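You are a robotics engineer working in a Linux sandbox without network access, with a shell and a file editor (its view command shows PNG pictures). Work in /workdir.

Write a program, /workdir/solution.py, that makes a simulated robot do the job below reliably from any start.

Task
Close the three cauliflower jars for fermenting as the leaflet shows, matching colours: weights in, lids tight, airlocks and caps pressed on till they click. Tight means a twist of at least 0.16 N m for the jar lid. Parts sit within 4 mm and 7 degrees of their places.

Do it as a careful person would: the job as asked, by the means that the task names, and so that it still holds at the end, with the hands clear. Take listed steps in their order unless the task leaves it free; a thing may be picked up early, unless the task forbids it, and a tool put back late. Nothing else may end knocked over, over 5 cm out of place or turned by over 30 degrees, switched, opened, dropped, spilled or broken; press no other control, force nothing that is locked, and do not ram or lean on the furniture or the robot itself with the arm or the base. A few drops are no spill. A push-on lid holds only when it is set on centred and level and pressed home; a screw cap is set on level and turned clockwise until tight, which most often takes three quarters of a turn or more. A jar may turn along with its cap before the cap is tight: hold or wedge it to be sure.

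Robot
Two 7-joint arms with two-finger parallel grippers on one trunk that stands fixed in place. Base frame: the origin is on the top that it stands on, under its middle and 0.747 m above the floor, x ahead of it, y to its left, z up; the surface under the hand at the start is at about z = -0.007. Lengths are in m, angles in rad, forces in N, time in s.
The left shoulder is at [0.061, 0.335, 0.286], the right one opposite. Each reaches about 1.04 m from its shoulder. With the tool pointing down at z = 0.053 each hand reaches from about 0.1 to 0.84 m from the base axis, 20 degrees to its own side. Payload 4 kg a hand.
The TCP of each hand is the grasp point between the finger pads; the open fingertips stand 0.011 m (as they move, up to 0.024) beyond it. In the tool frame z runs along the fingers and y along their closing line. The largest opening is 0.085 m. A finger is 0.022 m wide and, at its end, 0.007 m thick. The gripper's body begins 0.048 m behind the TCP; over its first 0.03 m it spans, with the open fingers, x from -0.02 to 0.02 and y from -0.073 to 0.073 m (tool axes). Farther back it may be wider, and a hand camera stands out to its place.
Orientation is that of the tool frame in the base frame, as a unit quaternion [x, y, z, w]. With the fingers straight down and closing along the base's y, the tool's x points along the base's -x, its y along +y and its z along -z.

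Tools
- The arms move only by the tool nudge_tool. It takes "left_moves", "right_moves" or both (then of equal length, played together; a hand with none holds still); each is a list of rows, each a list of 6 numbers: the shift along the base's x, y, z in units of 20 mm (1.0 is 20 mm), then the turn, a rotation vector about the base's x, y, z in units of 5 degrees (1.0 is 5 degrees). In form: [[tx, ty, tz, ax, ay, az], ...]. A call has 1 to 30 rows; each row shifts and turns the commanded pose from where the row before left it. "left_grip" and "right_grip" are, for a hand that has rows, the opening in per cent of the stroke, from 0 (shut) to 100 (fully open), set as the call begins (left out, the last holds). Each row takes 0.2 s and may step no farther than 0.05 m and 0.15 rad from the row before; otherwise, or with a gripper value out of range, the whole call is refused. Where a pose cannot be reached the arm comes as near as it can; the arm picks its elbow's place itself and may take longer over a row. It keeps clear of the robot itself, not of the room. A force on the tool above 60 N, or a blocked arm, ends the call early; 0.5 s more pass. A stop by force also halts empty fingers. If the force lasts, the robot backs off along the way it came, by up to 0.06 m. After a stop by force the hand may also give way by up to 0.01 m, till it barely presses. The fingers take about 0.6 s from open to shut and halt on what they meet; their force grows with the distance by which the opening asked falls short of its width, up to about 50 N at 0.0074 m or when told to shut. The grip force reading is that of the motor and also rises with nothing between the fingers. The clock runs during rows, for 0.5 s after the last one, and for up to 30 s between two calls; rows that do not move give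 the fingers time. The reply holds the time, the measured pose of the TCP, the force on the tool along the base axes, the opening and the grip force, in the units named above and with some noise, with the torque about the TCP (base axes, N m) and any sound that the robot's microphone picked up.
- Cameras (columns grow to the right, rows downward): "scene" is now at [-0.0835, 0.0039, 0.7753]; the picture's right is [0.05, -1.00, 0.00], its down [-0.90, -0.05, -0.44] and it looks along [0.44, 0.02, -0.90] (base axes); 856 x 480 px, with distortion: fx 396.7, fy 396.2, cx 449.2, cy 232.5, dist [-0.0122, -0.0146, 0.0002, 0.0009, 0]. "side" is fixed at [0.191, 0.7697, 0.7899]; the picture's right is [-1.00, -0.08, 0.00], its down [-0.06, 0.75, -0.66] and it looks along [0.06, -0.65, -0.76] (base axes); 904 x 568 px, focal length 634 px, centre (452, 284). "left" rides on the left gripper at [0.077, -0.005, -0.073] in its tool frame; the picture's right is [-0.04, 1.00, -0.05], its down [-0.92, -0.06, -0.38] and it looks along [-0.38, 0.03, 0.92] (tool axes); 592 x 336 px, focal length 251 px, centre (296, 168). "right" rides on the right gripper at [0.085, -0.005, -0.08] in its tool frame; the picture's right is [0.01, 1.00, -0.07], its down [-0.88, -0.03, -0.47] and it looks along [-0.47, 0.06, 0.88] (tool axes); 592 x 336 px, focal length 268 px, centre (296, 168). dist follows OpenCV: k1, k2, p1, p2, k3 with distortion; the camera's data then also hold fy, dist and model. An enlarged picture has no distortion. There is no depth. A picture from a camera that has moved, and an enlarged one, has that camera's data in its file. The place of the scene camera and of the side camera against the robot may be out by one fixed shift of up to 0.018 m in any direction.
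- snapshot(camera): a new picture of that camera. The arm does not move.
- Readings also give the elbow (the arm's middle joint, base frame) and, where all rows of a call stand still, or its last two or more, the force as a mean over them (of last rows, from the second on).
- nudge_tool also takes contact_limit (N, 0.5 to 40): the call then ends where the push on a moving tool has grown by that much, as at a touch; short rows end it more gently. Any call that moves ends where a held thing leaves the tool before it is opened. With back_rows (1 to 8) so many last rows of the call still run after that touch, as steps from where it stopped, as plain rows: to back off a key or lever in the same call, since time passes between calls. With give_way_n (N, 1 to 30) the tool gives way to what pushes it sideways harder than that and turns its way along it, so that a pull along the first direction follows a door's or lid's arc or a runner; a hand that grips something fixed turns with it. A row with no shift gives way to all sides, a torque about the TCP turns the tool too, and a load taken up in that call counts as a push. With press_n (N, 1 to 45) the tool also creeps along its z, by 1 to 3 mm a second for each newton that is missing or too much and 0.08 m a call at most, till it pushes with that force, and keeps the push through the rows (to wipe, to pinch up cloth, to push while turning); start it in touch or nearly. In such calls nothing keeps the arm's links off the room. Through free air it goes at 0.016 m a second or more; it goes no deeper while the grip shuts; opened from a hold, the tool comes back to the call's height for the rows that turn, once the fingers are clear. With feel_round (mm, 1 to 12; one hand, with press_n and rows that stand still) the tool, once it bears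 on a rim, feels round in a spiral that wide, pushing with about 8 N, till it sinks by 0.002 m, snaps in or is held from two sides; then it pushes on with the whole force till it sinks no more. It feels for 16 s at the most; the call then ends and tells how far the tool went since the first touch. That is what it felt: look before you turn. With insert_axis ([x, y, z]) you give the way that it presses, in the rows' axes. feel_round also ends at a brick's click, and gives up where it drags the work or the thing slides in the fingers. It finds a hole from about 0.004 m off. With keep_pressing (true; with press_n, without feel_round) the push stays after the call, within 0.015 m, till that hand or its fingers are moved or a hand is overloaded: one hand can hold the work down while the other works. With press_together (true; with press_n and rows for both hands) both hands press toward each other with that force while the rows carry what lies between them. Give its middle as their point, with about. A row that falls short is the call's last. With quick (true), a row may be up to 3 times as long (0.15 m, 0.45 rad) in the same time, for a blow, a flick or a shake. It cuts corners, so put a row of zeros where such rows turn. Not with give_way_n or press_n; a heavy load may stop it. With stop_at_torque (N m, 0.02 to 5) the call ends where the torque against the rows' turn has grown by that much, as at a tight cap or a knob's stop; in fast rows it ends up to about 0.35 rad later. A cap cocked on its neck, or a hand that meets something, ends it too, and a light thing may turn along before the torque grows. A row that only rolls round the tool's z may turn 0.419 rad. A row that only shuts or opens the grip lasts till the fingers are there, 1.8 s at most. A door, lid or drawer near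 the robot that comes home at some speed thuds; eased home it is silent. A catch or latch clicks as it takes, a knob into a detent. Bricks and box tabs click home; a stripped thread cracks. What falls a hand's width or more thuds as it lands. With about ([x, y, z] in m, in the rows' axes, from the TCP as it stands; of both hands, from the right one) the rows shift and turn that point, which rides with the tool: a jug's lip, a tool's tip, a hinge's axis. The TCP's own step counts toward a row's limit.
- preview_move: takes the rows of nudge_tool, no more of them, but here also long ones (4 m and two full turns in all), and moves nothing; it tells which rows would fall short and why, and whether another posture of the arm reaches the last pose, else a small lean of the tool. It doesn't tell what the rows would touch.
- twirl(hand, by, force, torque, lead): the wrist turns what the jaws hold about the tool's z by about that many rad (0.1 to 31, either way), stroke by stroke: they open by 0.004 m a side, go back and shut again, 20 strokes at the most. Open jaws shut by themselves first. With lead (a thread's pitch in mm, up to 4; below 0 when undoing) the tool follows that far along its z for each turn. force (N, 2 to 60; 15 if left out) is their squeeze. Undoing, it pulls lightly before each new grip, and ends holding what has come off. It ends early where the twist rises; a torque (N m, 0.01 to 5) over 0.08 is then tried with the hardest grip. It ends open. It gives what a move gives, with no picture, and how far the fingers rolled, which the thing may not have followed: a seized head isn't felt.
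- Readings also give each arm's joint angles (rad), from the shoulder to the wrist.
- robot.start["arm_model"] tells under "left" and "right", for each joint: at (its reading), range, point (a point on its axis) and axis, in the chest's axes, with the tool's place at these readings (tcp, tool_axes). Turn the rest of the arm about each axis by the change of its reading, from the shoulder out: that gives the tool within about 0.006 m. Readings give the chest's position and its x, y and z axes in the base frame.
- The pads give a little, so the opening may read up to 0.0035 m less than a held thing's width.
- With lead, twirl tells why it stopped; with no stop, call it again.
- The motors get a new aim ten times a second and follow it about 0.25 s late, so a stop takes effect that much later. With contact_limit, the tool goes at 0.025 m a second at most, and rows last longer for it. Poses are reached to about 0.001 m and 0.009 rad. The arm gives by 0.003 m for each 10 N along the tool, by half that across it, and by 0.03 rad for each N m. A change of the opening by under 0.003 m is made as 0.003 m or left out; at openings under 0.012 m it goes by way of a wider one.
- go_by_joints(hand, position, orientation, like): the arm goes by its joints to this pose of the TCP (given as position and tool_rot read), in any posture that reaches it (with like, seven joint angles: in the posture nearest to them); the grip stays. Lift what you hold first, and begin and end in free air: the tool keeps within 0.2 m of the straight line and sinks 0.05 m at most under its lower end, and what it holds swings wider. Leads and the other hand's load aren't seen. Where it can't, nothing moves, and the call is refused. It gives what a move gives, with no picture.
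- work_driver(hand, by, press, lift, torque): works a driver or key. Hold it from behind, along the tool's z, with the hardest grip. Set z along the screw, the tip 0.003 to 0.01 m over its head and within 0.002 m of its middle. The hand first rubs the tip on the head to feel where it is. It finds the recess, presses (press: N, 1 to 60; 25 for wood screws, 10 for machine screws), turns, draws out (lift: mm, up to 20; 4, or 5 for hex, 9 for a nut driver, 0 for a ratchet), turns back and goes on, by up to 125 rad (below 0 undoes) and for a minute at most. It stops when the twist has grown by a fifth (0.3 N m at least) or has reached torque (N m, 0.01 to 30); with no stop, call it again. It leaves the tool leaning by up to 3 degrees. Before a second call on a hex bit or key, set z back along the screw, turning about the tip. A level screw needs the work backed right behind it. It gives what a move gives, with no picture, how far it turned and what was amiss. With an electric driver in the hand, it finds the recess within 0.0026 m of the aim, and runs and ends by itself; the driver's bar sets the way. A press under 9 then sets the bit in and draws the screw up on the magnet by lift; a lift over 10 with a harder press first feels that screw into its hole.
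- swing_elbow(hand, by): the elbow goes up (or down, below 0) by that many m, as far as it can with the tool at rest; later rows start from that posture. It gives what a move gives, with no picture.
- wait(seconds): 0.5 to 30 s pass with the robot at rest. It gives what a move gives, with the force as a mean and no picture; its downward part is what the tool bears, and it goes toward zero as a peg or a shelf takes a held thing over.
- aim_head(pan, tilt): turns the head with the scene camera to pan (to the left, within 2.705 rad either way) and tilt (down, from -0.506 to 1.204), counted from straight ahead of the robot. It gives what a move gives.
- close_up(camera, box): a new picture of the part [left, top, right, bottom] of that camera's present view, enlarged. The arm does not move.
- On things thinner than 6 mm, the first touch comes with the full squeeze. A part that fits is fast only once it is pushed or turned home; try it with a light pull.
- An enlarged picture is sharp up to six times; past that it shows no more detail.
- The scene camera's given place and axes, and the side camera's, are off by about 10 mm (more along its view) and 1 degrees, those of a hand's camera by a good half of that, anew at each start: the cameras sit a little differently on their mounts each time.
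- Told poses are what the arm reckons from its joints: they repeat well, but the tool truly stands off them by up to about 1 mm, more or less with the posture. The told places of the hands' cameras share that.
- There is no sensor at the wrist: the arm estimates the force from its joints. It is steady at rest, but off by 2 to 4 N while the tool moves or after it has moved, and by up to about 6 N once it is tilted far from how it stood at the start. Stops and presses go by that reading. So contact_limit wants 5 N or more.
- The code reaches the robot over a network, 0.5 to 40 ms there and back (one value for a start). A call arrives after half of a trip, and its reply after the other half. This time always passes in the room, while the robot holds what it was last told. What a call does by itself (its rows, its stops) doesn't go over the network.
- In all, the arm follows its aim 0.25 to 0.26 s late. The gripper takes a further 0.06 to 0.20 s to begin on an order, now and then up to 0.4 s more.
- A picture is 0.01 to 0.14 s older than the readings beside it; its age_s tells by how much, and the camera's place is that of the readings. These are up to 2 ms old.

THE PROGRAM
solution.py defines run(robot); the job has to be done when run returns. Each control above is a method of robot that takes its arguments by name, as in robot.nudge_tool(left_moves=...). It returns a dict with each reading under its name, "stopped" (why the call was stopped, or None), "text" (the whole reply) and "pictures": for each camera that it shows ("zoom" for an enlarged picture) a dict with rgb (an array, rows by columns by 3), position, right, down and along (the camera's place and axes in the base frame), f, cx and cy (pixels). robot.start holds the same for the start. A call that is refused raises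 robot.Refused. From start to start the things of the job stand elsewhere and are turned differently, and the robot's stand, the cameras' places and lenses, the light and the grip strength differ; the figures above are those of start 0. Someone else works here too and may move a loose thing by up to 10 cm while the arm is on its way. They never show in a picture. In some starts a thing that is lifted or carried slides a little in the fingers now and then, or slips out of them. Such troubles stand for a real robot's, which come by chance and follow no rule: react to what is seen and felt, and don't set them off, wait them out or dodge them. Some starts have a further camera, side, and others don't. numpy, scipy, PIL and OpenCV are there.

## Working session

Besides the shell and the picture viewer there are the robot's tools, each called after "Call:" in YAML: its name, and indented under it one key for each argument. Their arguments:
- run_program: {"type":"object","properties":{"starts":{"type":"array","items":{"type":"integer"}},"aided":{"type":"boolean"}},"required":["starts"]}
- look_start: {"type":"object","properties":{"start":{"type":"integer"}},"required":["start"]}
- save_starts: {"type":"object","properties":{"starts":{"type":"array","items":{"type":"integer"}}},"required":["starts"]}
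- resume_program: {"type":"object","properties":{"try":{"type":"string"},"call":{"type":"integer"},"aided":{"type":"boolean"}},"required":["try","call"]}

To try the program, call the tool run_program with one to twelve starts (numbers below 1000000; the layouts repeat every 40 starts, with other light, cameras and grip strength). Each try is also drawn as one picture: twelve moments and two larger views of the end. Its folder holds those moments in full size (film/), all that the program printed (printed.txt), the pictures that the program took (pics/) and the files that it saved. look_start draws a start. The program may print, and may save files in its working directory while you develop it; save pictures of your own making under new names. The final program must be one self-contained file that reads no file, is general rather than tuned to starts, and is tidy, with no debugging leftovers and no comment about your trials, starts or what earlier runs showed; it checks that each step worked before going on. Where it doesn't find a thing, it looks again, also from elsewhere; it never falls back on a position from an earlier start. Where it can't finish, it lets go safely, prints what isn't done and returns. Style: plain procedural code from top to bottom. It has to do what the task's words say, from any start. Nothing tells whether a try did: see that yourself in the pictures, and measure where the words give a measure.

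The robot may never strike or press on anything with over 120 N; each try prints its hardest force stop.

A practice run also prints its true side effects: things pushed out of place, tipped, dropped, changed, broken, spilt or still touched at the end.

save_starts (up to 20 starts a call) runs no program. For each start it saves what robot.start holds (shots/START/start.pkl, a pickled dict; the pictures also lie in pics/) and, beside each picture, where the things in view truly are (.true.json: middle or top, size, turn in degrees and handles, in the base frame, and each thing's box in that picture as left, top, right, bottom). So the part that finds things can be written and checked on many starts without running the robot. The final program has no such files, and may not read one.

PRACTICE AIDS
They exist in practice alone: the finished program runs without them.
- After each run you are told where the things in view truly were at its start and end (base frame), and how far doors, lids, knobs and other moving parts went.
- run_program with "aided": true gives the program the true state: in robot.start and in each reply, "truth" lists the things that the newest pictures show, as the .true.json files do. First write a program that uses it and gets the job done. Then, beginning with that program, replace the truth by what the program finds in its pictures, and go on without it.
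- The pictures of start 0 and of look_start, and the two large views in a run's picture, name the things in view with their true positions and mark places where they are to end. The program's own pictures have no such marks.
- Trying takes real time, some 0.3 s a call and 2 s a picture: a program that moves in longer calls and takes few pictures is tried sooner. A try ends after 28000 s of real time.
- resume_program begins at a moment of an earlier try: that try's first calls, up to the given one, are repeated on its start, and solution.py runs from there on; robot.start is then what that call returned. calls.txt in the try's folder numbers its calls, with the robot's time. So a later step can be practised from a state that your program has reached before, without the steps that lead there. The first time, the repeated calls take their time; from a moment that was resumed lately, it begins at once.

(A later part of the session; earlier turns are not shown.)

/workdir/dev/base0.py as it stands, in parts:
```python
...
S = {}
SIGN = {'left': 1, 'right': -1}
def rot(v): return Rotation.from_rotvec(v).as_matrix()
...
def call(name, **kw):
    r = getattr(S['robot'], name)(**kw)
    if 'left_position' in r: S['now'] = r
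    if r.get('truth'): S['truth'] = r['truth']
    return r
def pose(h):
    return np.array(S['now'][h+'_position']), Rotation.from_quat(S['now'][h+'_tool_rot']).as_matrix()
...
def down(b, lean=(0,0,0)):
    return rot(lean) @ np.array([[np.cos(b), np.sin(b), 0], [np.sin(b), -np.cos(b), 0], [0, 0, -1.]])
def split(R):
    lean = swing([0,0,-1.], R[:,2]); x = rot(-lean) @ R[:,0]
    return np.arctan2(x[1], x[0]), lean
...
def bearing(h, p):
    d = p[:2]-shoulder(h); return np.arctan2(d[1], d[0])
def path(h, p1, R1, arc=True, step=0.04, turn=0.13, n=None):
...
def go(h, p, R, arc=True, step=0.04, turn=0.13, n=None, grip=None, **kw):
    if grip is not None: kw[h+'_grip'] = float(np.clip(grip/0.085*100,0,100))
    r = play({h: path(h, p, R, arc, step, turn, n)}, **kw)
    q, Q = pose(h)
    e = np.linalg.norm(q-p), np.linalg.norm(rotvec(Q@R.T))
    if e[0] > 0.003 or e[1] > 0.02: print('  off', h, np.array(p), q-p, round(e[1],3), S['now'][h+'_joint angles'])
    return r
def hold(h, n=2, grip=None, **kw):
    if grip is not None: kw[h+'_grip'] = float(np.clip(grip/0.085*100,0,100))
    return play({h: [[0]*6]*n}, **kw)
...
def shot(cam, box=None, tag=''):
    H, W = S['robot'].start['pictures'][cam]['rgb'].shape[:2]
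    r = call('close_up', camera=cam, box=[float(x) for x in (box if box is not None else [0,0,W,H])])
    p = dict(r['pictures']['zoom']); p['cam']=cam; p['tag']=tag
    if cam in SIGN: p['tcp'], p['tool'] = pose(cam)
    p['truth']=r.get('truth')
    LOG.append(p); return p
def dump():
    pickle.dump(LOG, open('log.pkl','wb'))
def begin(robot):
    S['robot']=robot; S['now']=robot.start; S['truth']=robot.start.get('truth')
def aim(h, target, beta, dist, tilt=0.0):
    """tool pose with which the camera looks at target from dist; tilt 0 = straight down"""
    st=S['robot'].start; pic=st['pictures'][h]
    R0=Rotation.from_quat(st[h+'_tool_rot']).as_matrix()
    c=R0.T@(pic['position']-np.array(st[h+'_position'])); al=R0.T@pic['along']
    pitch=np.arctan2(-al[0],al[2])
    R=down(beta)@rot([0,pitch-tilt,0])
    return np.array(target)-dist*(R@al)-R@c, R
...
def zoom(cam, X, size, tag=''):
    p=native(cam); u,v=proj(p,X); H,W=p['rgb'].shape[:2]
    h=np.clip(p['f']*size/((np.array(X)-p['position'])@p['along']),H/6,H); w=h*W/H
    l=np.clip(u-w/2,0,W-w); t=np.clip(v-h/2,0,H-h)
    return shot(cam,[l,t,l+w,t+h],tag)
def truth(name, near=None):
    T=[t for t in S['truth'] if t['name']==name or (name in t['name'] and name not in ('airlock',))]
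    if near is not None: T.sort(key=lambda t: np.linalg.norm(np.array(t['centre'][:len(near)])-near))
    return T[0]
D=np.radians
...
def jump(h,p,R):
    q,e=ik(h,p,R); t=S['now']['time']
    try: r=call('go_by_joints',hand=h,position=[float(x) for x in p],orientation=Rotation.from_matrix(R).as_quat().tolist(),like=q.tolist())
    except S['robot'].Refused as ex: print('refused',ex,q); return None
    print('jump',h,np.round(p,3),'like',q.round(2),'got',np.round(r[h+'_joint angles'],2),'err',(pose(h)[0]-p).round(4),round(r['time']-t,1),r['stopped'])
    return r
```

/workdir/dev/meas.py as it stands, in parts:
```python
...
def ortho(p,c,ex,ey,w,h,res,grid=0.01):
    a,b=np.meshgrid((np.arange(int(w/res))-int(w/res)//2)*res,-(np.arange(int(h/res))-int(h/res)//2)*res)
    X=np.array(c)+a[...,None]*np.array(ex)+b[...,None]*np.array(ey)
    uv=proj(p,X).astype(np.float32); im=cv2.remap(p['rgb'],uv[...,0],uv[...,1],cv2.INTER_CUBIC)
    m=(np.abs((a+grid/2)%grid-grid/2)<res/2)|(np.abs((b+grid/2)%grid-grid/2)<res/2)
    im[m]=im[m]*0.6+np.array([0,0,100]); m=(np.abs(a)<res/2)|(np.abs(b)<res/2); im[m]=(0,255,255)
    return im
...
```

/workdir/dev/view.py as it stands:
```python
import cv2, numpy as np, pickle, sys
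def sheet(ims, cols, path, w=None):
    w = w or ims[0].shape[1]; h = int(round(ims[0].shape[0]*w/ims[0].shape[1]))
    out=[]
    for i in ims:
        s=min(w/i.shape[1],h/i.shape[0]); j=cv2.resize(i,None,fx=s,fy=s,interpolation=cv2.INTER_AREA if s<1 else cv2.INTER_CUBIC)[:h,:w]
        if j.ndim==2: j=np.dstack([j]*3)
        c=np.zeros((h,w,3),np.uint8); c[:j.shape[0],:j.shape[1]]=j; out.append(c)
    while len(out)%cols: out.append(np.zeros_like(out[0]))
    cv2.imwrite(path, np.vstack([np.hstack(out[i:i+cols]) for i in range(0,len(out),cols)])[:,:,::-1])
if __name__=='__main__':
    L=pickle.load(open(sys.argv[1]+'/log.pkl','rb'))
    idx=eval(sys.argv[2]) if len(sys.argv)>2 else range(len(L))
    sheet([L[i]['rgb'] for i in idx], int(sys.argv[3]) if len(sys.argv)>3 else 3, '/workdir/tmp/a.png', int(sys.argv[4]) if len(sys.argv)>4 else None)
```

Call:
run_program:
  starts: [6]

```text
start 6: the program ran to its end; ended at 130 s after 66 calls; force stops 0; side effects: none; picture: runs/005_start6/film.png
truly, at the start (base frame, m): jar holder middle [0.285, -0.045, 0.018], turned -23.0 degrees; turmeric cauliflower jar middle [0.344, 0.232, 0.063], turned -41.0 degrees; pickle weight middle [0.254, 0.238, 0.018], turned -151.0 degrees; beet cauliflower jar middle [0.307, 0.164, 0.063], turned -115.0 degrees; pickle weight middle [0.193, 0.217, 0.018], turned 60.0 degrees; chilli cauliflower jar middle [0.358, 0.322, 0.063], turned -119.0 degrees; pickle weight middle [0.283, -0.401, 0.018], turned 99.0 degrees; jar lid middle [0.374, -0.26, 0.024], turned -131.0 degrees; airlock middle [0.292, -0.318, 0.024], turned -87.0 degrees; airlock cap middle [0.249, -0.27, 0.014], turned -94.0 degrees; jar lid middle [0.374, -0.462, 0.024], turned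 -57.0 degrees; airlock middle [0.479, -0.319, 0.023], turned -176.0 degrees; airlock cap middle [0.267, 0.354, 0.014], turned 149.0 degrees; jar lid middle [0.37, -0.344, 0.024], turned -76.0 degrees; airlock middle [0.464, -0.396, 0.024], turned -127.0 degrees; airlock cap middle [0.223, -0.205, 0.006], turned 91.0 degrees
truly, at the end (base frame, m): jar holder middle [0.285, -0.045, 0.018], turned -23.0 degrees; turmeric cauliflower jar middle [0.344, 0.232, 0.063], turned -41.0 degrees; pickle weight middle [0.254, 0.238, 0.018], turned -151.0 degrees; beet cauliflower jar middle [0.307, 0.164, 0.063], turned -115.0 degrees; pickle weight middle [0.193, 0.217, 0.018], turned 60.0 degrees; chilli cauliflower jar middle [0.358, 0.322, 0.063], turned -119.0 degrees; pickle weight middle [0.283, -0.401, 0.018], turned 99.0 degrees; jar lid middle [0.374, -0.26, 0.024], turned -131.0 degrees; airlock middle [0.292, -0.318, 0.024], turned -87.0 degrees; airlock cap middle [0.249, -0.27, 0.014], turned -94.0 degrees; jar lid middle [0.374, -0.462, 0.024], turned -57.0 degrees; airlock middle [0.479, -0.319, 0.023], turned -176.0 degrees; airlock cap middle [0.267, 0.354, 0.014], turned 149.0 degrees; jar lid middle [0.37, -0.344, 0.024], turned -76.0 degrees; airlock middle [0.464, -0.396, 0.024], turned -127.0 degrees; airlock cap middle [0.223, -0.205, 0.006], turned 91.0 degrees
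-0.0004  0.0004  0.    ] 3.7 None
0.15 [-1.011, 0.22, 0.257, 2.21, -0.089, 0.719, 0.113] [-2.1, -0.4, -1.0] 1.5
0.03 [-1.134, 0.553, 0.124, 2.339, -0.258, 0.262, 0.267] [-1.9, 0.0, -1.2] 1.2999999999999972
[-0.904, -0.01, 0.314, 1.892, 0.009, 1.257, -0.005]
jump left [0.152 0.584 0.3  ] like [-1.23 -0.07  0.    1.95  0.    1.26 -1.57] got [-1.12 -0.07  0.1   1.95  0.01  1.26 -1.58] err [0.0001 0.0002 0.0001] 5.2 None
0.15 [-1.196, 0.162, 0.031, 2.286, -0.003, 0.691, -1.56] [-2.0, -0.3, -0.5] 1.3000000000000114
0.03 [-1.223, 0.529, 0.014, 2.431, -0.07, 0.182, -1.485] [-1.2, -1.1, -0.1] 1.0999999999999943
[-1.15, -0.075, 0.07, 1.957, 0.007, 1.255, -1.583]
jump left [0.144 0.56  0.3  ] like [-1.23 -0.13  0.    2.    0.    1.27  1.58] got [-1.16 -0.14  0.05  2.01  0.01  1.26  1.56] err [ 0.0006  0.0002 -0.0003] 9.7 None
0.15 [-1.148, 0.113, 0.093, 2.349, -0.019, 0.686, 1.604] [-0.9, 0.4, 0.3] 1.2999999999999972
0.03 [-1.215, 0.515, 0.014, 2.506, -0.045, 0.122, 1.62] [0.3, -0.7, -1.1] 1.0999999999999943
[-1.154, -0.136, 0.063, 2.007, 0.009, 1.267, 1.562]
jump left [0.135 0.537 0.25 ] like [-1.23  0.16  0.    1.96  0.    1.41  0.  ] got [-1.19  0.16  0.04  1.96 -0.    1.4   0.01] err [ 0.0002 -0.      0.    ] 5.2 None
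every row is in reach
[-1.216, 0.611, 0.016, 2.456, -0.017, 0.459, 0.024] [-0.1, -0.5, -1.1]
jump left [0.135 0.537 0.25 ] like [-1.23  0.3   0.    1.87  0.    1.54  0.  ] got [-1.2   0.3   0.03  1.87 -0.    1.54  0.01] err [0.0004 0.0006 0.0002] 1.1 None
every row is in reach
[-1.218, 0.703, 0.014, 2.468, -0.009, 0.529, 0.024] [-0.9, -1.4, 1.8]
jump left [0.3  0.5  0.34] like [-0.62 -0.04  0.    1.79  0.    1.39 -1.3 ] got [-0.73 -0.03 -0.1   1.78 -0.    1.39 -1.29] err [-0.0001 -0.0003 -0.0001] 4.5 None
jump right [0.36 0.   0.26] like [ 0.31  0.22 -0.05  2.11 -1.09  0.83 -1.14] got [ 0.31  0.22 -0.05  2.11 -1.09  0.83 -1.14] err [ 0.0003 -0.0001 -0.0003] 9.6 None
jump left [0.36  0.092 0.352] like [ 0.06  0.04  0.    1.98 -0.85  1.22  0.29] got [-0.04  0.04 -0.1   1.98 -0.85  1.22  0.29] err [ 0.0001 -0.0003  0.0004] 5.3 None
0.08 every row is in reach
[-0.0002 -0.0001 -0.0011] [-2.9, -0.7, 1.0]
0.06 every row is in reach
[0.     0.0009 0.0008] [-1.9, 0.1, 0.3]
0.045 every row is in reach
[ 0.     -0.0001 -0.0006] [-0.8, -1.0, -0.2]
0.035 every row is in reach
[ 0.0001 -0.      0.0006] [-1.0, 1.0, -0.9]
0.028 every row is in reach
[-0.0003 -0.0003 -0.0007] [-2.3, -0.9, 1.3]
0.022 every row is in reach
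[ 0.0001 -0.0001  0.0006] [-1.7, -1.1, 0.5]
```

```bash
cd /workdir && head -60 runs/005_start6/printed.txt | grep -v -E "^(left|right|chest|head|time)" | cut -c1-250; python3 dev/view.py runs/005_start6 "[2,3]" 2 800
```

```text
jump left [0.3  0.5  0.34] like [-0.62 -0.04  0.    1.79  0.    1.39 -1.3 ] got [-0.38 -0.05  0.24  1.8   0.01  1.39 -1.31] err [-0.0002  0.      0.0001] 11.3 None
jump right [ 0.3  -0.42  0.34] like [-0.36 -0.13  0.    1.87  0.    1.4   1.93] got [-0.4  -0.13 -0.04  1.87 -0.    1.4   1.94] err [-0.0003  0.0002 -0.0004] 4.3 None
jump left [0.36 0.33 0.3 ] like [-0.    0.    0.    1.88  0.    1.26  1.58] got [-0.03  0.   -0.02  1.88  0.    1.25  1.58] err [-0.0001  0.0003 -0.0006] 9.0 None
0.2 [-0.028, 0.124, -0.028, 2.108, 0.007, 0.909, 1.569]
0.15 [-0.037, 0.227, -0.028, 2.199, -0.002, 0.717, 1.574]
every row is in reach
jump left [0.33 0.33 0.3 ] like [-0.   -0.07  0.    1.95  0.    1.26  0.01] got [-0.08 -0.07 -0.06  1.95 -0.01  1.26  0.01] err [ 0.     -0.0001 -0.0002] 5.2 None
0.2 [-0.07, 0.061, -0.066, 2.185, 0.003, 0.899, 0.0]
0.15 [-0.058, 0.169, -0.068, 2.276, 0.028, 0.698, -0.024]
every row is in reach
jump left [0.3  0.33 0.3 ] like [-0.01 -0.14  0.    2.01  0.    1.27 -1.56] got [-0.04 -0.14 -0.02  2.01 -0.    1.28 -1.56] err [-0.0004  0.0002  0.0005] 5.2 None
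0.2 [-0.042, -0.012, -0.031, 2.26, -0.005, 0.892, -1.557]
0.15 [-0.03, 0.105, -0.038, 2.361, 0.016, 0.674, -1.59]
every row is in reach
jump left [0.27 0.33 0.3 ] like [-0.01 -0.22  0.    2.07  0.    1.29 -0.69] got [ 0.01 -0.22  0.01  2.07  0.01  1.29 -0.7 ] err [-0.0004  0.0004 -0.0002] 3.2 None
0.2 [0.009, -0.086, 0.007, 2.327, 0.005, 0.901, -0.705]
0.15 [0.002, 0.038, 0.019, 2.435, -0.01, 0.674, -0.668]
jump left [0.163 0.612 0.3  ] like [-1.23  0.    0.    1.88  0.    1.26  0.  ] got [-0.98 -0.    0.24  1.89  0.    1.26  0.  ] err [-0.0004  0.0004  0.    ] 3.7 None
0.15 [-1.011, 0.22, 0.257, 2.21, -0.089, 0.719, 0.113] [-2.1, -0.4, -1.0] 1.5
0.03 [-1.134, 0.553, 0.124, 2.339, -0.258, 0.262, 0.267] [-1.9, 0.0, -1.2] 1.2999999999999972
[-0.904, -0.01, 0.314, 1.892, 0.009, 1.257, -0.005]
jump left [0.152 0.584 0.3  ] like [-1.23 -0.07  0.    1.95  0.    1.26 -1.57] got [-1.12 -0.07  0.1   1.95  0.01  1.26 -1.58] err [0.0001 0.0002 0.0001] 5.2 None
0.15 [-1.196, 0.162, 0.031, 2.286, -0.003, 0.691, -1.56] [-2.0, -0.3, -0.5] 1.3000000000000114
0.03 [-1.223, 0.529, 0.014, 2.431, -0.07, 0.182, -1.485] [-1.2, -1.1, -0.1] 1.0999999999999943
[-1.15, -0.075, 0.07, 1.957, 0.007, 1.255, -1.583]
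jump left [0.144 0.56  0.3  ] like [-1.23 -0.13  0.    2.    0.    1.27  1.58] got [-1.16 -0.14  0.05  2.01  0.01  1.26  1.56] err [ 0.0006  0.0002 -0.0003] 9.7 None
0.15 [-1.148, 0.113, 0.093, 2.349, -0.019, 0.686, 1.604] [-0.9, 0.4, 0.3] 1.2999999999999972
0.03 [-1.215, 0.515, 0.014, 2.506, -0.045, 0.122, 1.62] [0.3, -0.7, -1.1] 1.0999999999999943
[-1.154, -0.136, 0.063, 2.007, 0.009, 1.267, 1.562]
jump left [0.135 0.537 0.25 ] like [-1.23  0.16  0.    1.96  0.    1.41  0.  ] got [-1.19  0.16  0.04  1.96 -0.    1.4   0.01] err [ 0.0002 -0.      0.    ] 5.2 None
every row is in reach
[-1.216, 0.611, 0.016, 2.456, -0.017, 0.459, 0.024] [-0.1, -0.5, -1.1]
jump left [0.135 0.537 0.25 ] like [-1.23  0.3   0.    1.87  0.    1.54  0.  ] got [-1.2   0.3   0.03  1.87 -0.    1.54  0.01] err [0.0004 0.0006 0.0002] 1.1 None
every row is in reach
[-1.218, 0.703, 0.014, 2.468, -0.009, 0.529, 0.024] [-0.9, -1.4, 1.8]
jump left [0.3  0.5  0.34] like [-0.62 -0.04  0.    1.79  0.    1.39 -1.3 ] got [-0.73 -0.03 -0.1   1.78 -0.    1.39 -1.29] err [-0.0001 -0.0003 -0.0001] 4.5 None
jump right [0.36 0.   0.26] like [ 0.31  0.22 -0.05  2.11 -1.09  0.83 -1.14] got [ 0.31  0.22 -0.05  2.11 -1.09  0.83 -1.14] err [ 0.0003 -0.0001 -0.0003] 9.6 None
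jump left [0.36  0.092 0.352] like [ 0.06  0.04  0.    1.98 -0.85  1.22  0.29] got [-0.04  0.04 -0.1   1.98 -0.85  1.22  0.29] err [ 0.0001 -0.0003  0.0004] 5.3 None
0.08 every row is in reach
```

View /workdir/tmp/a.png

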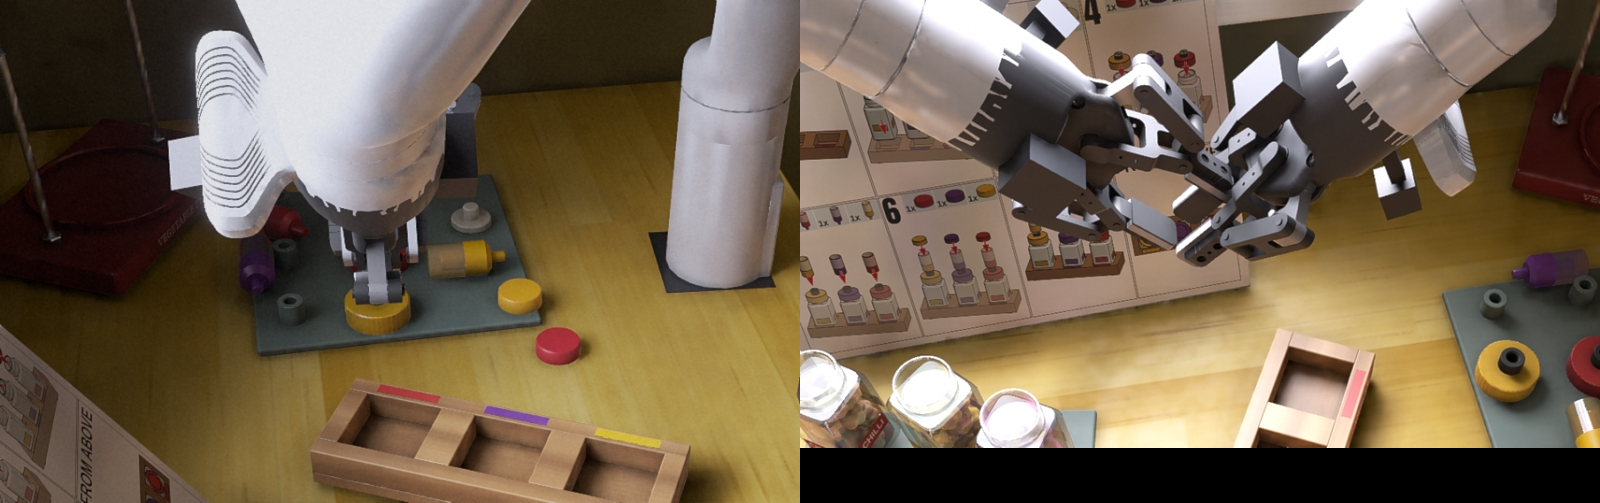

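```bash
cd /workdir && cat >> dev/base0.py <<'E'
def say(tag,h):
    r=S['now']; p,R=pose(h)
    extra=[l for l in r['text'].split('\n') if not l.startswith(('left_','right_','chest','head','time','left joints','right joints','truth'))]
    print(tag,p,'F',r[h+'_force'],'T',r[h+'_ft_torque'],'w',r[h+'_gripper_width'],r[h+'_grip_force'],'t',r['time'],r['stopped'] or '',*extra)
def shift(h,d,n=None,**kw):
    p,R=pose(h); return go(h,p+np.array(d),R,arc=False,n=n,**kw)
def tr(name,near=None):
    call('snapshot',camera='scene'); t=truth(name,near); print('   truth',t['name'],t['centre'],t['yaw'],t['tilt'],t['foot_top_z']); return t
def allt():
    call('snapshot',camera='scene')
    for t in S['truth']: print('   truth',t['name'],t['centre'],t['yaw'],t['tilt'],t['foot_top_z'])
park={'left':([0.3,0.5,0.34],down(D(110))),'right':([0.3,-0.42,0.34],down(D(90)))}
E
sed -i 's/    if e\[0\] > 0.003 or e\[1\] > 0.02: print/    if not r["stopped"] and (e[0] > 0.003 or e[1] > 0.02): print/; s/        if r\[.stopped.\]: print(.STOPPED., r\[.stopped.\]); break/        if r["stopped"]: print("STOPPED", r["stopped"][:150]); break/; s/^    print(.jump.,h,.*$//' dev/base0.py
cat dev/base0.py - > solution.py <<'E'
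def run(robot):
    begin(robot)
    T0=S['truth']
    for h in SIGN:
        p,R=pose(h); go(h,[p[0],p[1],0.34],R,arc=False)
    for h in SIGN: r=jump(h,*park[h])
    # photograph the right gripper with the left camera
    c=np.array([0.36,-0.12,0.25])
    p,R=aim('left',c+[0,0,0.08],D(90),0.33,D(80)); jump('left',p,R); hold('left',1)
    for b in (90,0):
        jump('right',c,down(D(b)))
        for g in ((0.085,0.058,0.031,0.0) if b==90 else (0.085,)):
            hold('right',5,grip=g); s=zoom('left',c+[0,0,0.08],0.26); s['other']=pose('right')
    jump('right',*park['right'])
    h='left'
    H=truth('holder'); ex=np.array([np.cos(D(H['yaw'])),np.sin(D(H['yaw'])),0])
    table=H['foot_top_z'][0]
    for name,k,b in (('turmeric',-1,93),('beet',0,78),('chilli',1,116)):
        S['truth']=T0; t=truth(name); c=np.array(t['centre']); g=np.r_[c[:2],t['foot_top_z'][0]+0.074]
        jump(h,[*g[:2],0.25],down(D(b))); hold(h,1,grip=0.08)
        go(h,g+[0,0,0.05],down(D(b)),arc=False); go(h,g,down(D(b)),arc=False,contact_limit=8); say('at',h)
        hold(h,4,grip=0); say('shut',h); shot(h)
        shift(h,[0,0,0.15]); hold(h,3); say('up',h); tr(name); shot(h)
        q=np.array(H['centre'])+k*0.088*ex
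        jump(h,[*q[:2],0.24],down(D(126))); 
        go(h,[*q[:2],table+0.036+0.074+0.01],down(D(126)),arc=False); say('over',h); tr(name)
        go(h,[*q[:2],table+0.07],down(D(126)),arc=False,contact_limit=8); say('down',h); hold(h,3); say('down',h); tr(name)
        hold(h,3,grip=0.075); shift(h,[0,0,0.15]); tr(name)
    allt()
    dump()
E
```

```text
(no output)
```

Call:
run_program:
  starts: [1]
  aided: true

```text
start 1: the program ran to its end; ended at 117 s after 77 calls; force stops 0; side effects: none; picture: runs/006_start1/film.png
truly, at the start (base frame, m): jar holder middle [0.3, -0.002, 0.013], turned 126.0 degrees; turmeric cauliflower jar middle [0.325, 0.201, 0.058], turned 93.0 degrees; pickle weight middle [0.177, -0.359, 0.013], turned 20.0 degrees; beet cauliflower jar middle [0.369, 0.287, 0.058], turned 168.0 degrees; pickle weight middle [0.227, -0.189, 0.013], turned 54.0 degrees; chilli cauliflower jar middle [0.357, 0.417, 0.058], turned -64.0 degrees; pickle weight middle [0.223, -0.277, 0.013], turned 39.0 degrees; jar lid middle [0.285, -0.305, 0.018], turned -135.0 degrees; airlock middle [0.416, -0.196, 0.018], turned 174.0 degrees; airlock cap middle [0.252, 0.293, 0.009], turned 75.0 degrees; jar lid middle [0.303, -0.212, 0.018], turned -66.0 degrees; airlock middle [0.402, -0.322, 0.018], turned 133.0 degrees; airlock cap middle [0.238, 0.211, 0.009], turned 0.0 degrees; jar lid middle [0.269, -0.371, 0.018], turned -41.0 degrees; airlock middle [0.368, -0.38, 0.044], turned -97.0 degrees; airlock cap middle [0.252, 0.373, 0.009], turned 14.0 degrees
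truly, at the end (base frame, m): jar holder middle [0.3, -0.002, 0.013], turned 126.0 degrees; turmeric cauliflower jar middle [0.352, -0.074, 0.064], turned 126.0 degrees; pickle weight middle [0.177, -0.359, 0.013], turned 20.0 degrees; beet cauliflower jar middle [0.3, -0.002, 0.064], turned -144.0 degrees; pickle weight middle [0.227, -0.189, 0.013], turned 54.0 degrees; chilli cauliflower jar middle [0.248, 0.07, 0.064], turned -54.0 degrees; pickle weight middle [0.223, -0.277, 0.013], turned 39.0 degrees; jar lid middle [0.285, -0.305, 0.018], turned -135.0 degrees; airlock middle [0.416, -0.196, 0.018], turned 174.0 degrees; airlock cap middle [0.252, 0.293, 0.009], turned 75.0 degrees; jar lid middle [0.303, -0.212, 0.018], turned -66.0 degrees; airlock middle [0.402, -0.322, 0.018], turned 133.0 degrees; airlock cap middle [0.238, 0.211, 0.009], turned 0.0 degrees; jar lid middle [0.269, -0.371, 0.018], turned -41.0 degrees; airlock middle [0.368, -0.38, 0.044], turned -97.0 degrees; airlock cap middle [0.252, 0.373, 0.009], turned 14.0 degrees
4] -144.0 0 [0.009, 0.119]
   truth beet cauliflower jar [0.3, -0.002, 0.064] -144.0 0 [0.009, 0.119]
at [0.3574 0.4173 0.077 ] F [2.4, -2.6, -0.5] T [0.37, 0.3, -0.03] w 0.0804 0.1 t 100.1 
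shut [0.357  0.4173 0.077 ] F [2.2, -2.2, -1.1] T [0.42, 0.16, -0.12] w 0.058 44.9 t 101.8 
up [0.357  0.4171 0.2275] F [2.0, -2.6, -4.9] T [0.41, 0.38, -0.04] w 0.058 44.4 t 104.4 
   truth chilli cauliflower jar [0.357, 0.417, 0.208] -64.0 0 [0.153, 0.263]
over [0.2488 0.0693 0.1148] F [2.8, -3.3, -2.2] T [0.54, 0.44, 0.01] w 0.058 44.9 t 110.8 
   truth chilli cauliflower jar [0.249, 0.07, 0.095] -54.0 0 [0.04, 0.151]
STOPPED stopped in row 2 (left hand): the force on the tool changed by as much as was asked; the commanded pose now lies on the row's line, as far along as th
down [0.2483 0.0693 0.0833] F [1.7, -2.4, -1.3] T [0.33, 0.33, 0.01] w 0.058 44.5 t 113.1 stopped in row 2 (left hand): the force on the tool changed by as much as was asked; the commanded pose now lies on the row's line, as far along as the tool got stopped in row 2 (left hand): the force on the tool changed by as much as was asked; the commanded pose now lies on the row's line, as far along as the tool got
down [0.2484 0.0692 0.0833] F [2.0, -2.6, -1.8] T [0.34, 0.34, 0.0] w 0.058 44.5 t 114.2 
   truth chilli cauliflower jar [0.248, 0.07, 0.064] -54.0 0 [0.009, 0.119]
   truth chilli cauliflower jar [0.248, 0.07, 0.064] -54.0 0 [0.009, 0.119]
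   truth jar holder [0.3, -0.002, 0.013] 126.0 0 [-0.005, 0.031]
   truth turmeric cauliflower jar [0.352, -0.074, 0.064] 126.0 0 [0.009, 0.119]
   truth pickle weight [0.177, -0.359, 0.013] 20.0 0 [0.003, 0.023]
   truth beet cauliflower jar [0.3, -0.002, 0.064] -144.0 0 [0.009, 0.119]
   truth pickle weight [0.227, -0.189, 0.013] 54.0 0 [0.003, 0.023]
   truth chilli cauliflower jar [0.248, 0.07, 0.064] -54.0 0 [0.009, 0.119]
   truth pickle weight [0.223, -0.277, 0.013] 39.0 0 [0.003, 0.023]
   truth jar lid [0.285, -0.305, 0.018] -135.0 0 [0.003, 0.034]
   truth airlock [0.416, -0.196, 0.018] 174.0 90 [0.002, 0.034]
   truth airlock cap [0.252, 0.293, 0.009] 75.0 0 [0.003, 0.016]
   truth jar lid [0.303, -0.212, 0.018] -66.0 0 [0.003, 0.034]
   truth airlock [0.402, -0.322, 0.018] 133.0 90 [0.0, 0.036]
   truth airlock cap [0.238, 0.211, 0.009] 0.0 0 [0.003, 0.016]
   truth jar lid [0.269, -0.371, 0.018] -41.0 0 [0.003, 0.034]
   truth airlock [0.368, -0.38, 0.044] -97.0 0 [0.01, 0.079]
   truth airlock cap [0.252, 0.373, 0.009] 14.0 0 [0.003, 0.016]
```

```bash
cd /workdir && cat > dev/meas2.py <<'E'
import sys; sys.path.insert(0,'dev')
import meas; from meas import *
L=pickle.load(open('runs/006_start1/log.pkl','rb'))
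meas.D['left']=np.zeros(6)
A=[ortho(p,p['other'][0]+[0,0,0.08],[1,0,0],[0,0,1],0.2 if i<4 else .26,0.24,.0004) for i,p in enumerate(L[:5])]
top=np.hstack(A[:3]); bot=np.hstack(A[3:]); x=cv2.resize(L[6]['rgb'],(top.shape[1]-bot.shape[1],200)); bot=np.hstack([bot,np.vstack([x,cv2.resize(L[8]['rgb'],x.shape[1::-1]),cv2.resize(L[10]['rgb'],x.shape[1::-1])])])
im=np.vstack([top,bot]); im=(255*(im/255.)**0.6).astype(np.uint8)
cv2.imwrite('tmp/a.png',im[:,:,::-1])
E
python3 dev/meas2.py
```

```text
(no output)
```

View /workdir/tmp/a.png

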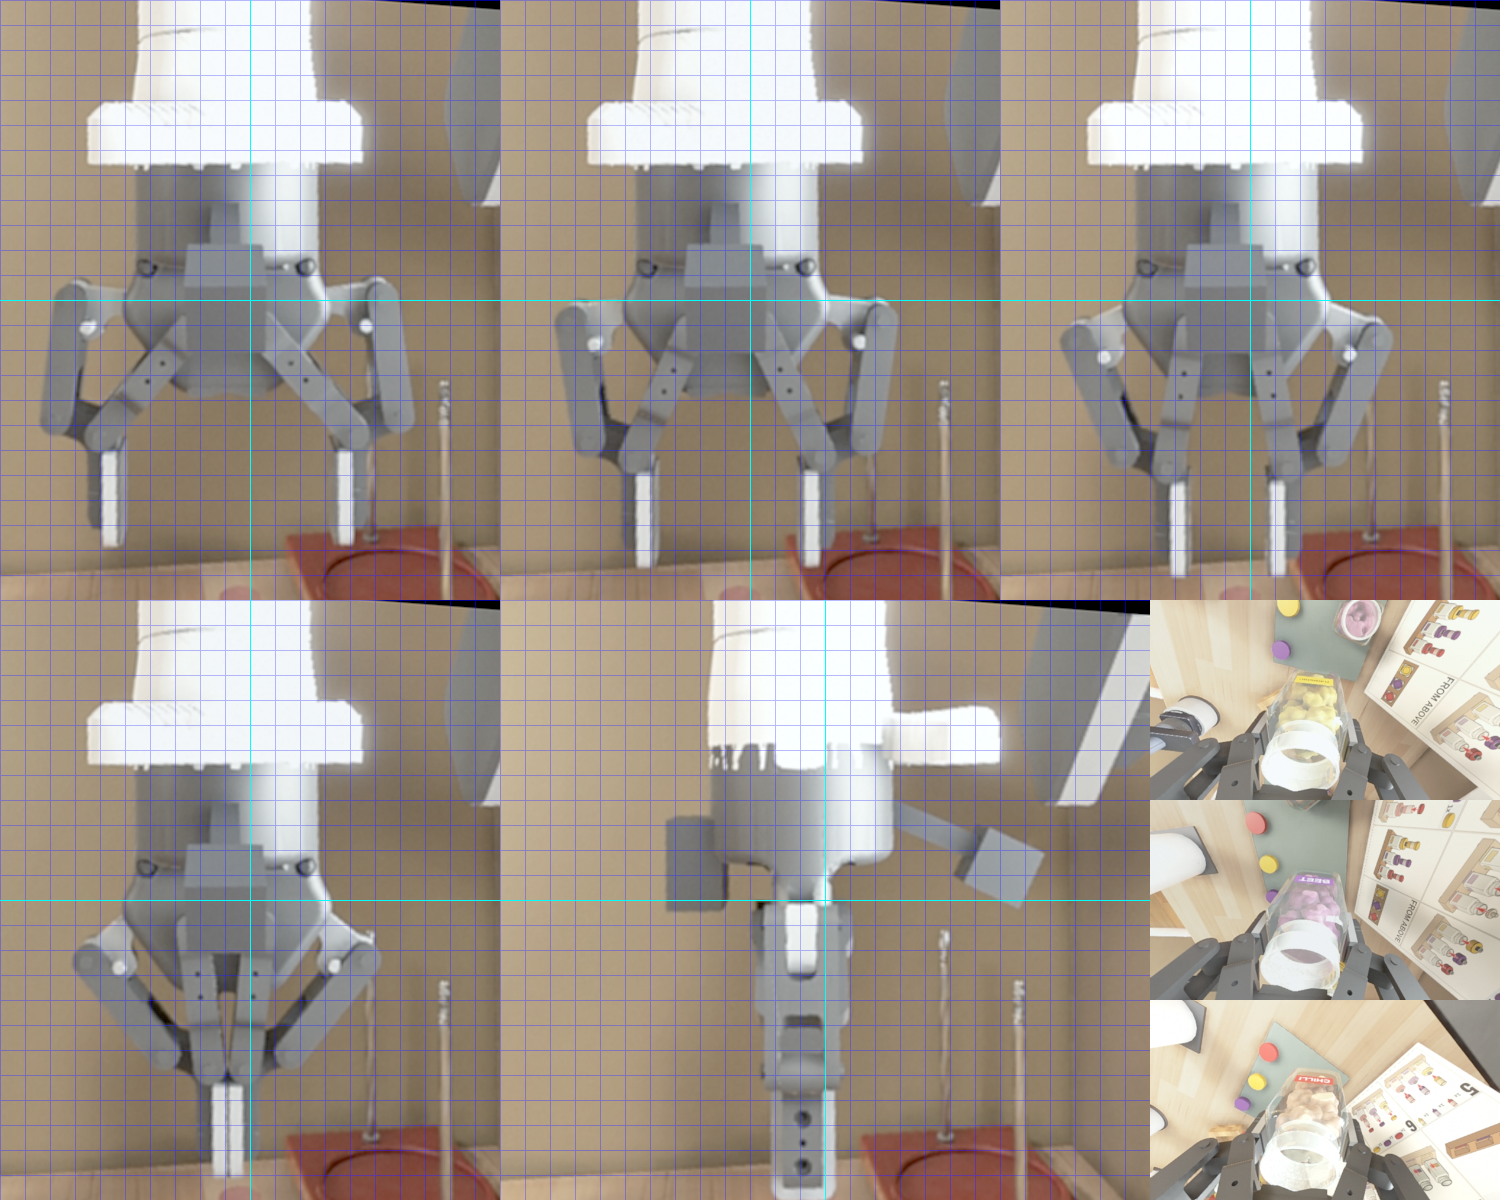

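```bash
cd /workdir && tail -2 runs/006_start1/calls.txt && cat >> dev/base0.py <<'E'
def tip(w): return 0.0107+np.sqrt(0.057**2-(w/2-0.0052)**2)-0.0431
import sys, io
def quiet():
    sys.stdout=open('out.txt','w',buffering=1)
E
sed -i "s/r\['stopped'\] or '',\*extra)/*[e[:260] for e in extra])/; s/^        if r\[\"stopped\"\]: print(\"STOPPED\", r\[\"stopped\"\]\[:150\]); break/        if r['stopped']: print('STOPPED', r['stopped'][:70]); break/" dev/base0.py
cat dev/base0.py - > solution.py <<'E'
def run(robot):
    begin(robot); quiet()
    robot.start['pictures']=pickle.load(open('/workdir/shots/1/start.pkl','rb'))['pictures']
    robot.start.update({k:v for k,v in pickle.load(open('/workdir/shots/1/start.pkl','rb')).items() if k in ('arm_model','left_position','right_position','left_tool_rot','right_tool_rot')})
    jump('left',*park['left'])
    J=[(0.352,-0.074),(0.3,-0.002),(0.248,0.07)]; top=0.119
    h='right'
    for xy,j,tl in zip([(0.227,-0.189),(0.223,-0.277),(0.177,-0.359)],J,(8,17,27)):
        a=bearing(h,np.array(xy)); R=down(a)@rot([0,-D(tl),0])
        low=np.r_[xy,0.003+0.0095]   # where the lowest finger corner goes
        corner=np.array([-0.011,0,tip(0.015)])
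        c=np.r_[xy,0.003]
        off=R@corner; g=np.r_[np.array(xy)-(R@[0,0,tip(0.015)-0.006])[:2], low[2]-off[2]]
        jump(h,g+[0.08*np.cos(a),0.08*np.sin(a),0.22],R); hold(h,1,grip=0.035)
        go(h,g+[0,0,0.04],R,arc=False); go(h,g,R,arc=False,contact_limit=8); say('at',h)
        hold(h,4,grip=0); say('shut',h)
        go(h,g+[0,0,0.04],R,arc=False); go(h,g+[0.08*np.cos(a),0.08*np.sin(a),0.22],R,arc=False); t=tr('weight',pose(h)[0]); zoom(h,pose(h)[0],0.08)
        rel=pose(h)[0]-np.array(t['centre']); print('rel',rel,g-c-[0,0,0.01])
        q=np.r_[j,top+0.01]+g-c-[0,0,0.01]
        jump(h,q+[0,0,0.1],R); go(h,q+[0,0,0.004],R,arc=False); tr('weight',pose(h)[0]); zoom(h,pose(h)[0],0.08)
        go(h,q-[0,0,0.035],R,arc=False,contact_limit=6); say('down',h); tr('weight',pose(h)[0]);zoom(h,pose(h)[0],0.08)
        shift(h,[0,0,0.003]); hold(h,3,grip=0.02); say('open',h); shift(h,[0,0,0.1]); tr('weight',np.r_[j,0.1])
    for xy,j in zip([(0.285,-0.305),(0.303,-0.212)],J):
        R=down(bearing(h,np.array(xy))+(0 if xy[1]>-0.3 else 0.0))@rot([0,-D(0 if xy[1]>-0.3 else 6),0]); g=np.r_[xy,0.003+0.005+tip(0.055)]
        jump(h,g+[0,0,0.22],R); hold(h,1,grip=0.068)
        go(h,g+[0,0,0.04],R,arc=False); go(h,g,R,arc=False,contact_limit=8); say('at',h)
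        hold(h,4,grip=0); say('shut',h); shift(h,[0,0,0.2]); tr('lid',pose(h)[0]); zoom(h,pose(h)[0],0.1)
        q=np.r_[j,top+g[2]-0.003]
        jump(h,q+[0,0,0.1],R); go(h,q+[0,0,0.004],R,arc=False); tr('lid',pose(h)[0]); zoom(h,pose(h)[0],0.1)
        go(h,q-[0,0,0.02],R,arc=False,contact_limit=6); say('down',h); tr('lid',pose(h)[0])
        if xy[1]<-0.3:
            hold(h,3,grip=0.066); tr('lid',pose(h)[0]); p=pose(h)[0]; go(h,[*j,p[2]],down(split(R)[0]),arc=False); hold(h,3,grip=0); say('re',h)
        for k in range(3):
            r=call('twirl',hand=h,by=12.0,force=30,torque=0.3,lead=3); say('twirl',h); tr('lid',pose(h)[0]); print(r['text'][-600:] if k==0 else '')
            if r['stopped']: break
        hold(h,2,grip=0.07); shift(h,[0,0,0.12])
    allt()
    dump()
E
```

```text
76 116.9 s snapshot
77 116.9 s snapshot
```

Call:
resume_program:
  try: "runs/006_start1"
  call: 77
  aided: true

```text
start 1: the program ran to its end; ended at 326 s after 102 calls; force stops 1, the hardest at 60 N; side effects: none; picture: runs/007_start1/film.png
truly, at the start (base frame, m): jar holder middle [0.3, -0.002, 0.013], turned 126.0 degrees; turmeric cauliflower jar middle [0.325, 0.201, 0.058], turned 93.0 degrees; pickle weight middle [0.177, -0.359, 0.013], turned 20.0 degrees; beet cauliflower jar middle [0.369, 0.287, 0.058], turned 168.0 degrees; pickle weight middle [0.227, -0.189, 0.013], turned 54.0 degrees; chilli cauliflower jar middle [0.357, 0.417, 0.058], turned -64.0 degrees; pickle weight middle [0.223, -0.277, 0.013], turned 39.0 degrees; jar lid middle [0.285, -0.305, 0.018], turned -135.0 degrees; airlock middle [0.416, -0.196, 0.018], turned 174.0 degrees; airlock cap middle [0.252, 0.293, 0.009], turned 75.0 degrees; jar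 lid middle [0.303, -0.212, 0.018], turned -66.0 degrees; airlock middle [0.402, -0.322, 0.018], turned 133.0 degrees; airlock cap middle [0.238, 0.211, 0.009], turned 0.0 degrees; jar lid middle [0.269, -0.371, 0.018], turned -41.0 degrees; airlock middle [0.368, -0.38, 0.044], turned -97.0 degrees; airlock cap middle [0.252, 0.373, 0.009], turned 14.0 degrees
truly, at the end (base frame, m): jar holder middle [0.3, -0.002, 0.013], turned 126.0 degrees; turmeric cauliflower jar middle [0.352, -0.073, 0.064], turned 124.0 degrees; pickle weight middle [0.249, 0.071, 0.108], turned 5.0 degrees; beet cauliflower jar middle [0.299, -0.003, 0.064], turned -145.0 degrees; pickle weight middle [0.352, -0.074, 0.108], turned 50.0 degrees; chilli cauliflower jar middle [0.248, 0.07, 0.064], turned -54.0 degrees; pickle weight middle [0.299, -0.004, 0.108], turned 38.0 degrees; jar lid middle [0.352, -0.073, 0.12], turned 46.0 degrees; airlock middle [0.416, -0.196, 0.018], turned 175.0 degrees; airlock cap middle [0.252, 0.293, 0.009], turned 75.0 degrees; jar lid middle [0.299, -0.003, 0.12], turned 113.0 degrees; airlock middle [0.402, -0.322, 0.018], turned 133.0 degrees; airlock cap middle [0.238, 0.211, 0.009], turned 0.0 degrees; jar lid middle [0.269, -0.373, 0.018], turned -37.0 degrees; airlock middle [0.368, -0.38, 0.044], turned -97.0 degrees; airlock cap middle [0.252, 0.373, 0.009], turned 14.0 degrees
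```

```bash
cd /workdir && head -n -16 runs/007_start1/out.txt | grep -v -E "^(left|right|chest|head|time|t_|ght_)" | cut -c1-420
```

```text
at [ 0.2287 -0.186   0.035 ] F [0.7, -0.4, -0.4] T [-0.01, -0.06, 0.05] w 0.0352 0.0 t 134.1
shut [ 0.23   -0.1863  0.036 ] F [1.0, -1.0, 3.4] T [0.22, -0.08, 0.01] w 0.0148 44.9 t 135.8
   truth pickle weight [0.286, -0.138, 0.231] 54.0 0 [0.222, 0.241]
rel [0.0031 0.003  0.0242] [0.002  0.0017 0.0223]
   truth pickle weight [0.351, -0.075, 0.131] 54.0 0 [0.121, 0.141]
STOPPED stopped in row 1 (right hand): the force on the tool changed by as muc
down [ 0.3543 -0.0723  0.1347] F [0.3, -0.1, 2.1] T [-0.14, -0.24, 0.16] w 0.0148 45.0 t 142.6 stopped in row 1 (right hand): the force on the tool changed by as much as was asked; the commanded pose now lies on the row's line, as far along as the tool got
   truth pickle weight [0.351, -0.075, 0.111] 55.0 0 [0.101, 0.121]
open [ 0.3545 -0.0722  0.1379] F [-0.2, -0.1, 0.8] T [-0.23, -0.16, 0.0] w 0.0188 0.1 t 144.9
   truth pickle weight [0.352, -0.075, 0.108] 53.0 0 [0.098, 0.118]
at [ 0.2279 -0.2756  0.0333] F [0.7, -0.5, 1.5] T [-0.11, -0.08, 0.33] w 0.0348 0.3 t 152.6
shut [ 0.2294 -0.275   0.0368] F [2.5, 0.8, 13.4] T [-0.35, -0.1, 0.03] w 0.0148 44.4 t 154.3
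  off right [ 0.2282 -0.2753  0.0728] [-0.001   0.0004 -0.0041] 0.007 [0.326, 0.443, 0.016, 2.416, -0.005, 0.588, 0.007]
   truth pickle weight [0.296, -0.254, 0.229] 38.0 1 [0.219, 0.239]
rel [0.0077 0.0031 0.0241] [0.0052 0.0017 0.0198]
   truth pickle weight [0.298, -0.003, 0.129] 38.0 1 [0.119, 0.139]
STOPPED stopped in row 1 (right hand): the force on the tool changed by as muc
down [0.3062 0.0005 0.1353] F [-0.8, 1.2, 1.9] T [-0.02, -0.4, 0.28] w 0.0148 44.7 t 161.8 stopped in row 1 (right hand): the force on the tool changed by as much as was asked; the commanded pose now lies on the row's line, as far along as the tool got
   truth pickle weight [0.299, -0.002, 0.111] 38.0 1 [0.101, 0.122]
open [ 0.3061 -0.0005  0.1384] F [0.2, 0.0, 1.3] T [-0.01, -0.16, 0.09] w 0.0199 0.1 t 163.9
   truth pickle weight [0.299, -0.003, 0.108] 39.0 0 [0.098, 0.118]
STOPPED stopped in row 2 (right hand): the force on the tool changed by as muc
at [ 0.1859 -0.3612  0.0318] F [1.3, 1.2, 0.9] T [-0.17, 0.07, 0.22] w 0.0355 1.8 t 173.3 stopped in row 2 (right hand): the force on the tool changed by as much as was asked; the commanded pose now lies on the row's line, as far along as the tool got
STOPPED stopped in row 1 (right hand): the force on the tool passed its limit 
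shut [ 0.1877 -0.3618  0.0369] F [3.1, 3.3, 4.3] T [-0.38, 0.0, 0.28] w 0.0144 41.3 t 174.6 stops so far: 1, the hardest at 60 N stopped in row 1 (right hand): the force on the tool passed its limit at 60 N (the readings are from after the stop); the commanded pose is now the measured one
   truth pickle weight [0.248, -0.375, 0.225] 19.0 2 [0.215, 0.236]
rel [ 0.0152 -0.0043  0.0239] [ 0.0082 -0.002   0.0164]
   truth pickle weight [0.241, 0.071, 0.128] 18.0 7 [0.115, 0.141]
STOPPED stopped in row 1 (right hand): the force on the tool changed by as muc
down [0.2572 0.0672 0.1511] F [1.6, 1.6, -0.3] T [-0.34, 0.12, 0.13] w 0.0144 44.3 t 182.7 stops so far: 1, the hardest at 60 N stopped in row 1 (right hand): the force on the tool changed by as much as was asked; the commanded pose now lies on the row's line, as far along as the tool got
   truth pickle weight [0.24, 0.071, 0.128] 19.0 13 [0.113, 0.143]
open [0.257  0.0672 0.1545] F [1.4, 2.8, 1.0] T [-0.36, -0.02, 0.08] w 0.0199 0.0 t 184.8 stops so far: 1, the hardest at 60 N
   truth pickle weight [0.249, 0.071, 0.108] 5.0 0 [0.098, 0.118]
STOPPED stopped in row 2 (right hand): the force on the tool changed by as muc
at [ 0.2858 -0.3056  0.0357] F [-0.5, 2.0, 2.2] T [-0.27, -0.2, -0.02] w 0.068 0.5 t 194.7 stops so far: 1, the hardest at 60 N stopped in row 2 (right hand): the force on the tool changed by as much as was asked; the commanded pose now lies on the row's line, as far along as the tool got
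shut [ 0.2874 -0.3052  0.0384] F [-0.3, 2.2, 8.0] T [-0.53, -0.36, 0.03] w 0.0536 44.6 t 196.4 stops so far: 1, the hardest at 60 N
  off right [ 0.2874 -0.3052  0.2384] [-0.0024 -0.0003 -0.0029] 0.009 [0.082, -0.03, -0.017, 2.145, -0.002, 1.124, 0.014]
   truth jar lid [0.282, -0.306, 0.216] -134.0 1 [0.2, 0.231]
  off right [ 0.352  -0.074   0.1481] [-0.0002  0.0002  0.0045] 0.004 [0.663, 0.438, -0.012, 1.852, -0.065, 0.942, -0.522]
   truth jar lid [0.348, -0.074, 0.132] -132.0 8 [0.111, 0.153]
STOPPED stopped in row 1 (right hand): the force on the tool changed by as muc
down [ 0.3512 -0.0744  0.1515] F [0.1, 1.6, -0.7] T [-0.28, -0.02, 0.2] w 0.0524 40.1 t 202.7 stops so far: 1, the hardest at 60 N stopped in row 1 (right hand): the force on the tool changed by as much as was asked; the commanded pose now lies on the row's line, as far along as the tool got
   truth jar lid [0.348, -0.074, 0.131] -132.0 10 [0.109, 0.152]
   truth jar lid [0.352, -0.074, 0.126] -131.0 0 [0.11, 0.141]
re [ 0.3517 -0.0742  0.153 ] F [0.7, 1.6, 0.5] T [-0.31, 0.12, -0.15] w 0.0203 44.9 t 206.5 stops so far: 1, the hardest at 60 N
twirl [ 0.3524 -0.073   0.1469] F [-0.6, 0.2, -0.1] T [-0.09, -0.31, 0.1] w 0.0312 0.1 t 252.3 stops so far: 1, the hardest at 60 N fingers rolled: 9.058 strokes: 5 stopped: the twist at the wrist rose to the torque asked for
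   truth jar lid [0.352, -0.073, 0.12] 46.0 0 [0.104, 0.135]
3524, -0.073, 0.1469]
stops so far: 1, the hardest at 60 N
fingers rolled: 9.058
strokes: 5
stopped: the twist at the wrist rose to the torque asked for
at [ 0.3027 -0.2114  0.0281] F [0.8, 0.2, 0.5] T [-0.17, 0.06, 0.1] w 0.0673 0.0 t 268.2 stops so far: 1, the hardest at 60 N
shut [ 0.3025 -0.2114  0.0284] F [1.0, 0.1, 0.4] T [-0.14, 0.12, 0.06] w 0.0553 44.4 t 270.0 stops so far: 1, the hardest at 60 N
   truth jar lid [0.303, -0.212, 0.219] -66.0 0 [0.203, 0.234]
   truth jar lid [0.3, -0.003, 0.138] -66.0 0 [0.122, 0.154]
STOPPED stopped in row 1 (right hand): the force on the tool changed by as muc
down [ 0.2996 -0.002   0.1358] F [-0.4, -1.2, 0.2] T [-0.04, -0.14, -0.04] w 0.0553 44.9 t 276.5 stops so far: 1, the hardest at 60 N stopped in row 1 (right hand): the force on the tool changed by as much as was asked; the commanded pose now lies on the row's line, as far along as the tool got
   truth jar lid [0.3, -0.002, 0.126] -66.0 0 [0.11, 0.141]
twirl [ 0.2995 -0.0025  0.1306] F [0.5, 0.5, 0.9] T [-0.31, -0.08, 0.06] w 0.0688 0.0 t 323.3 stops so far: 1, the hardest at 60 N fingers rolled: 8.936 strokes: 5 stopped: the twist at the wrist rose to the torque asked for
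   truth jar lid [0.299, -0.003, 0.12] 113.0 0 [0.104, 0.135]
0.2995, -0.0025, 0.1306]
stops so far: 1, the hardest at 60 N
fingers rolled: 8.936
strokes: 5
stopped: the twist at the wrist rose to the torque asked for
```

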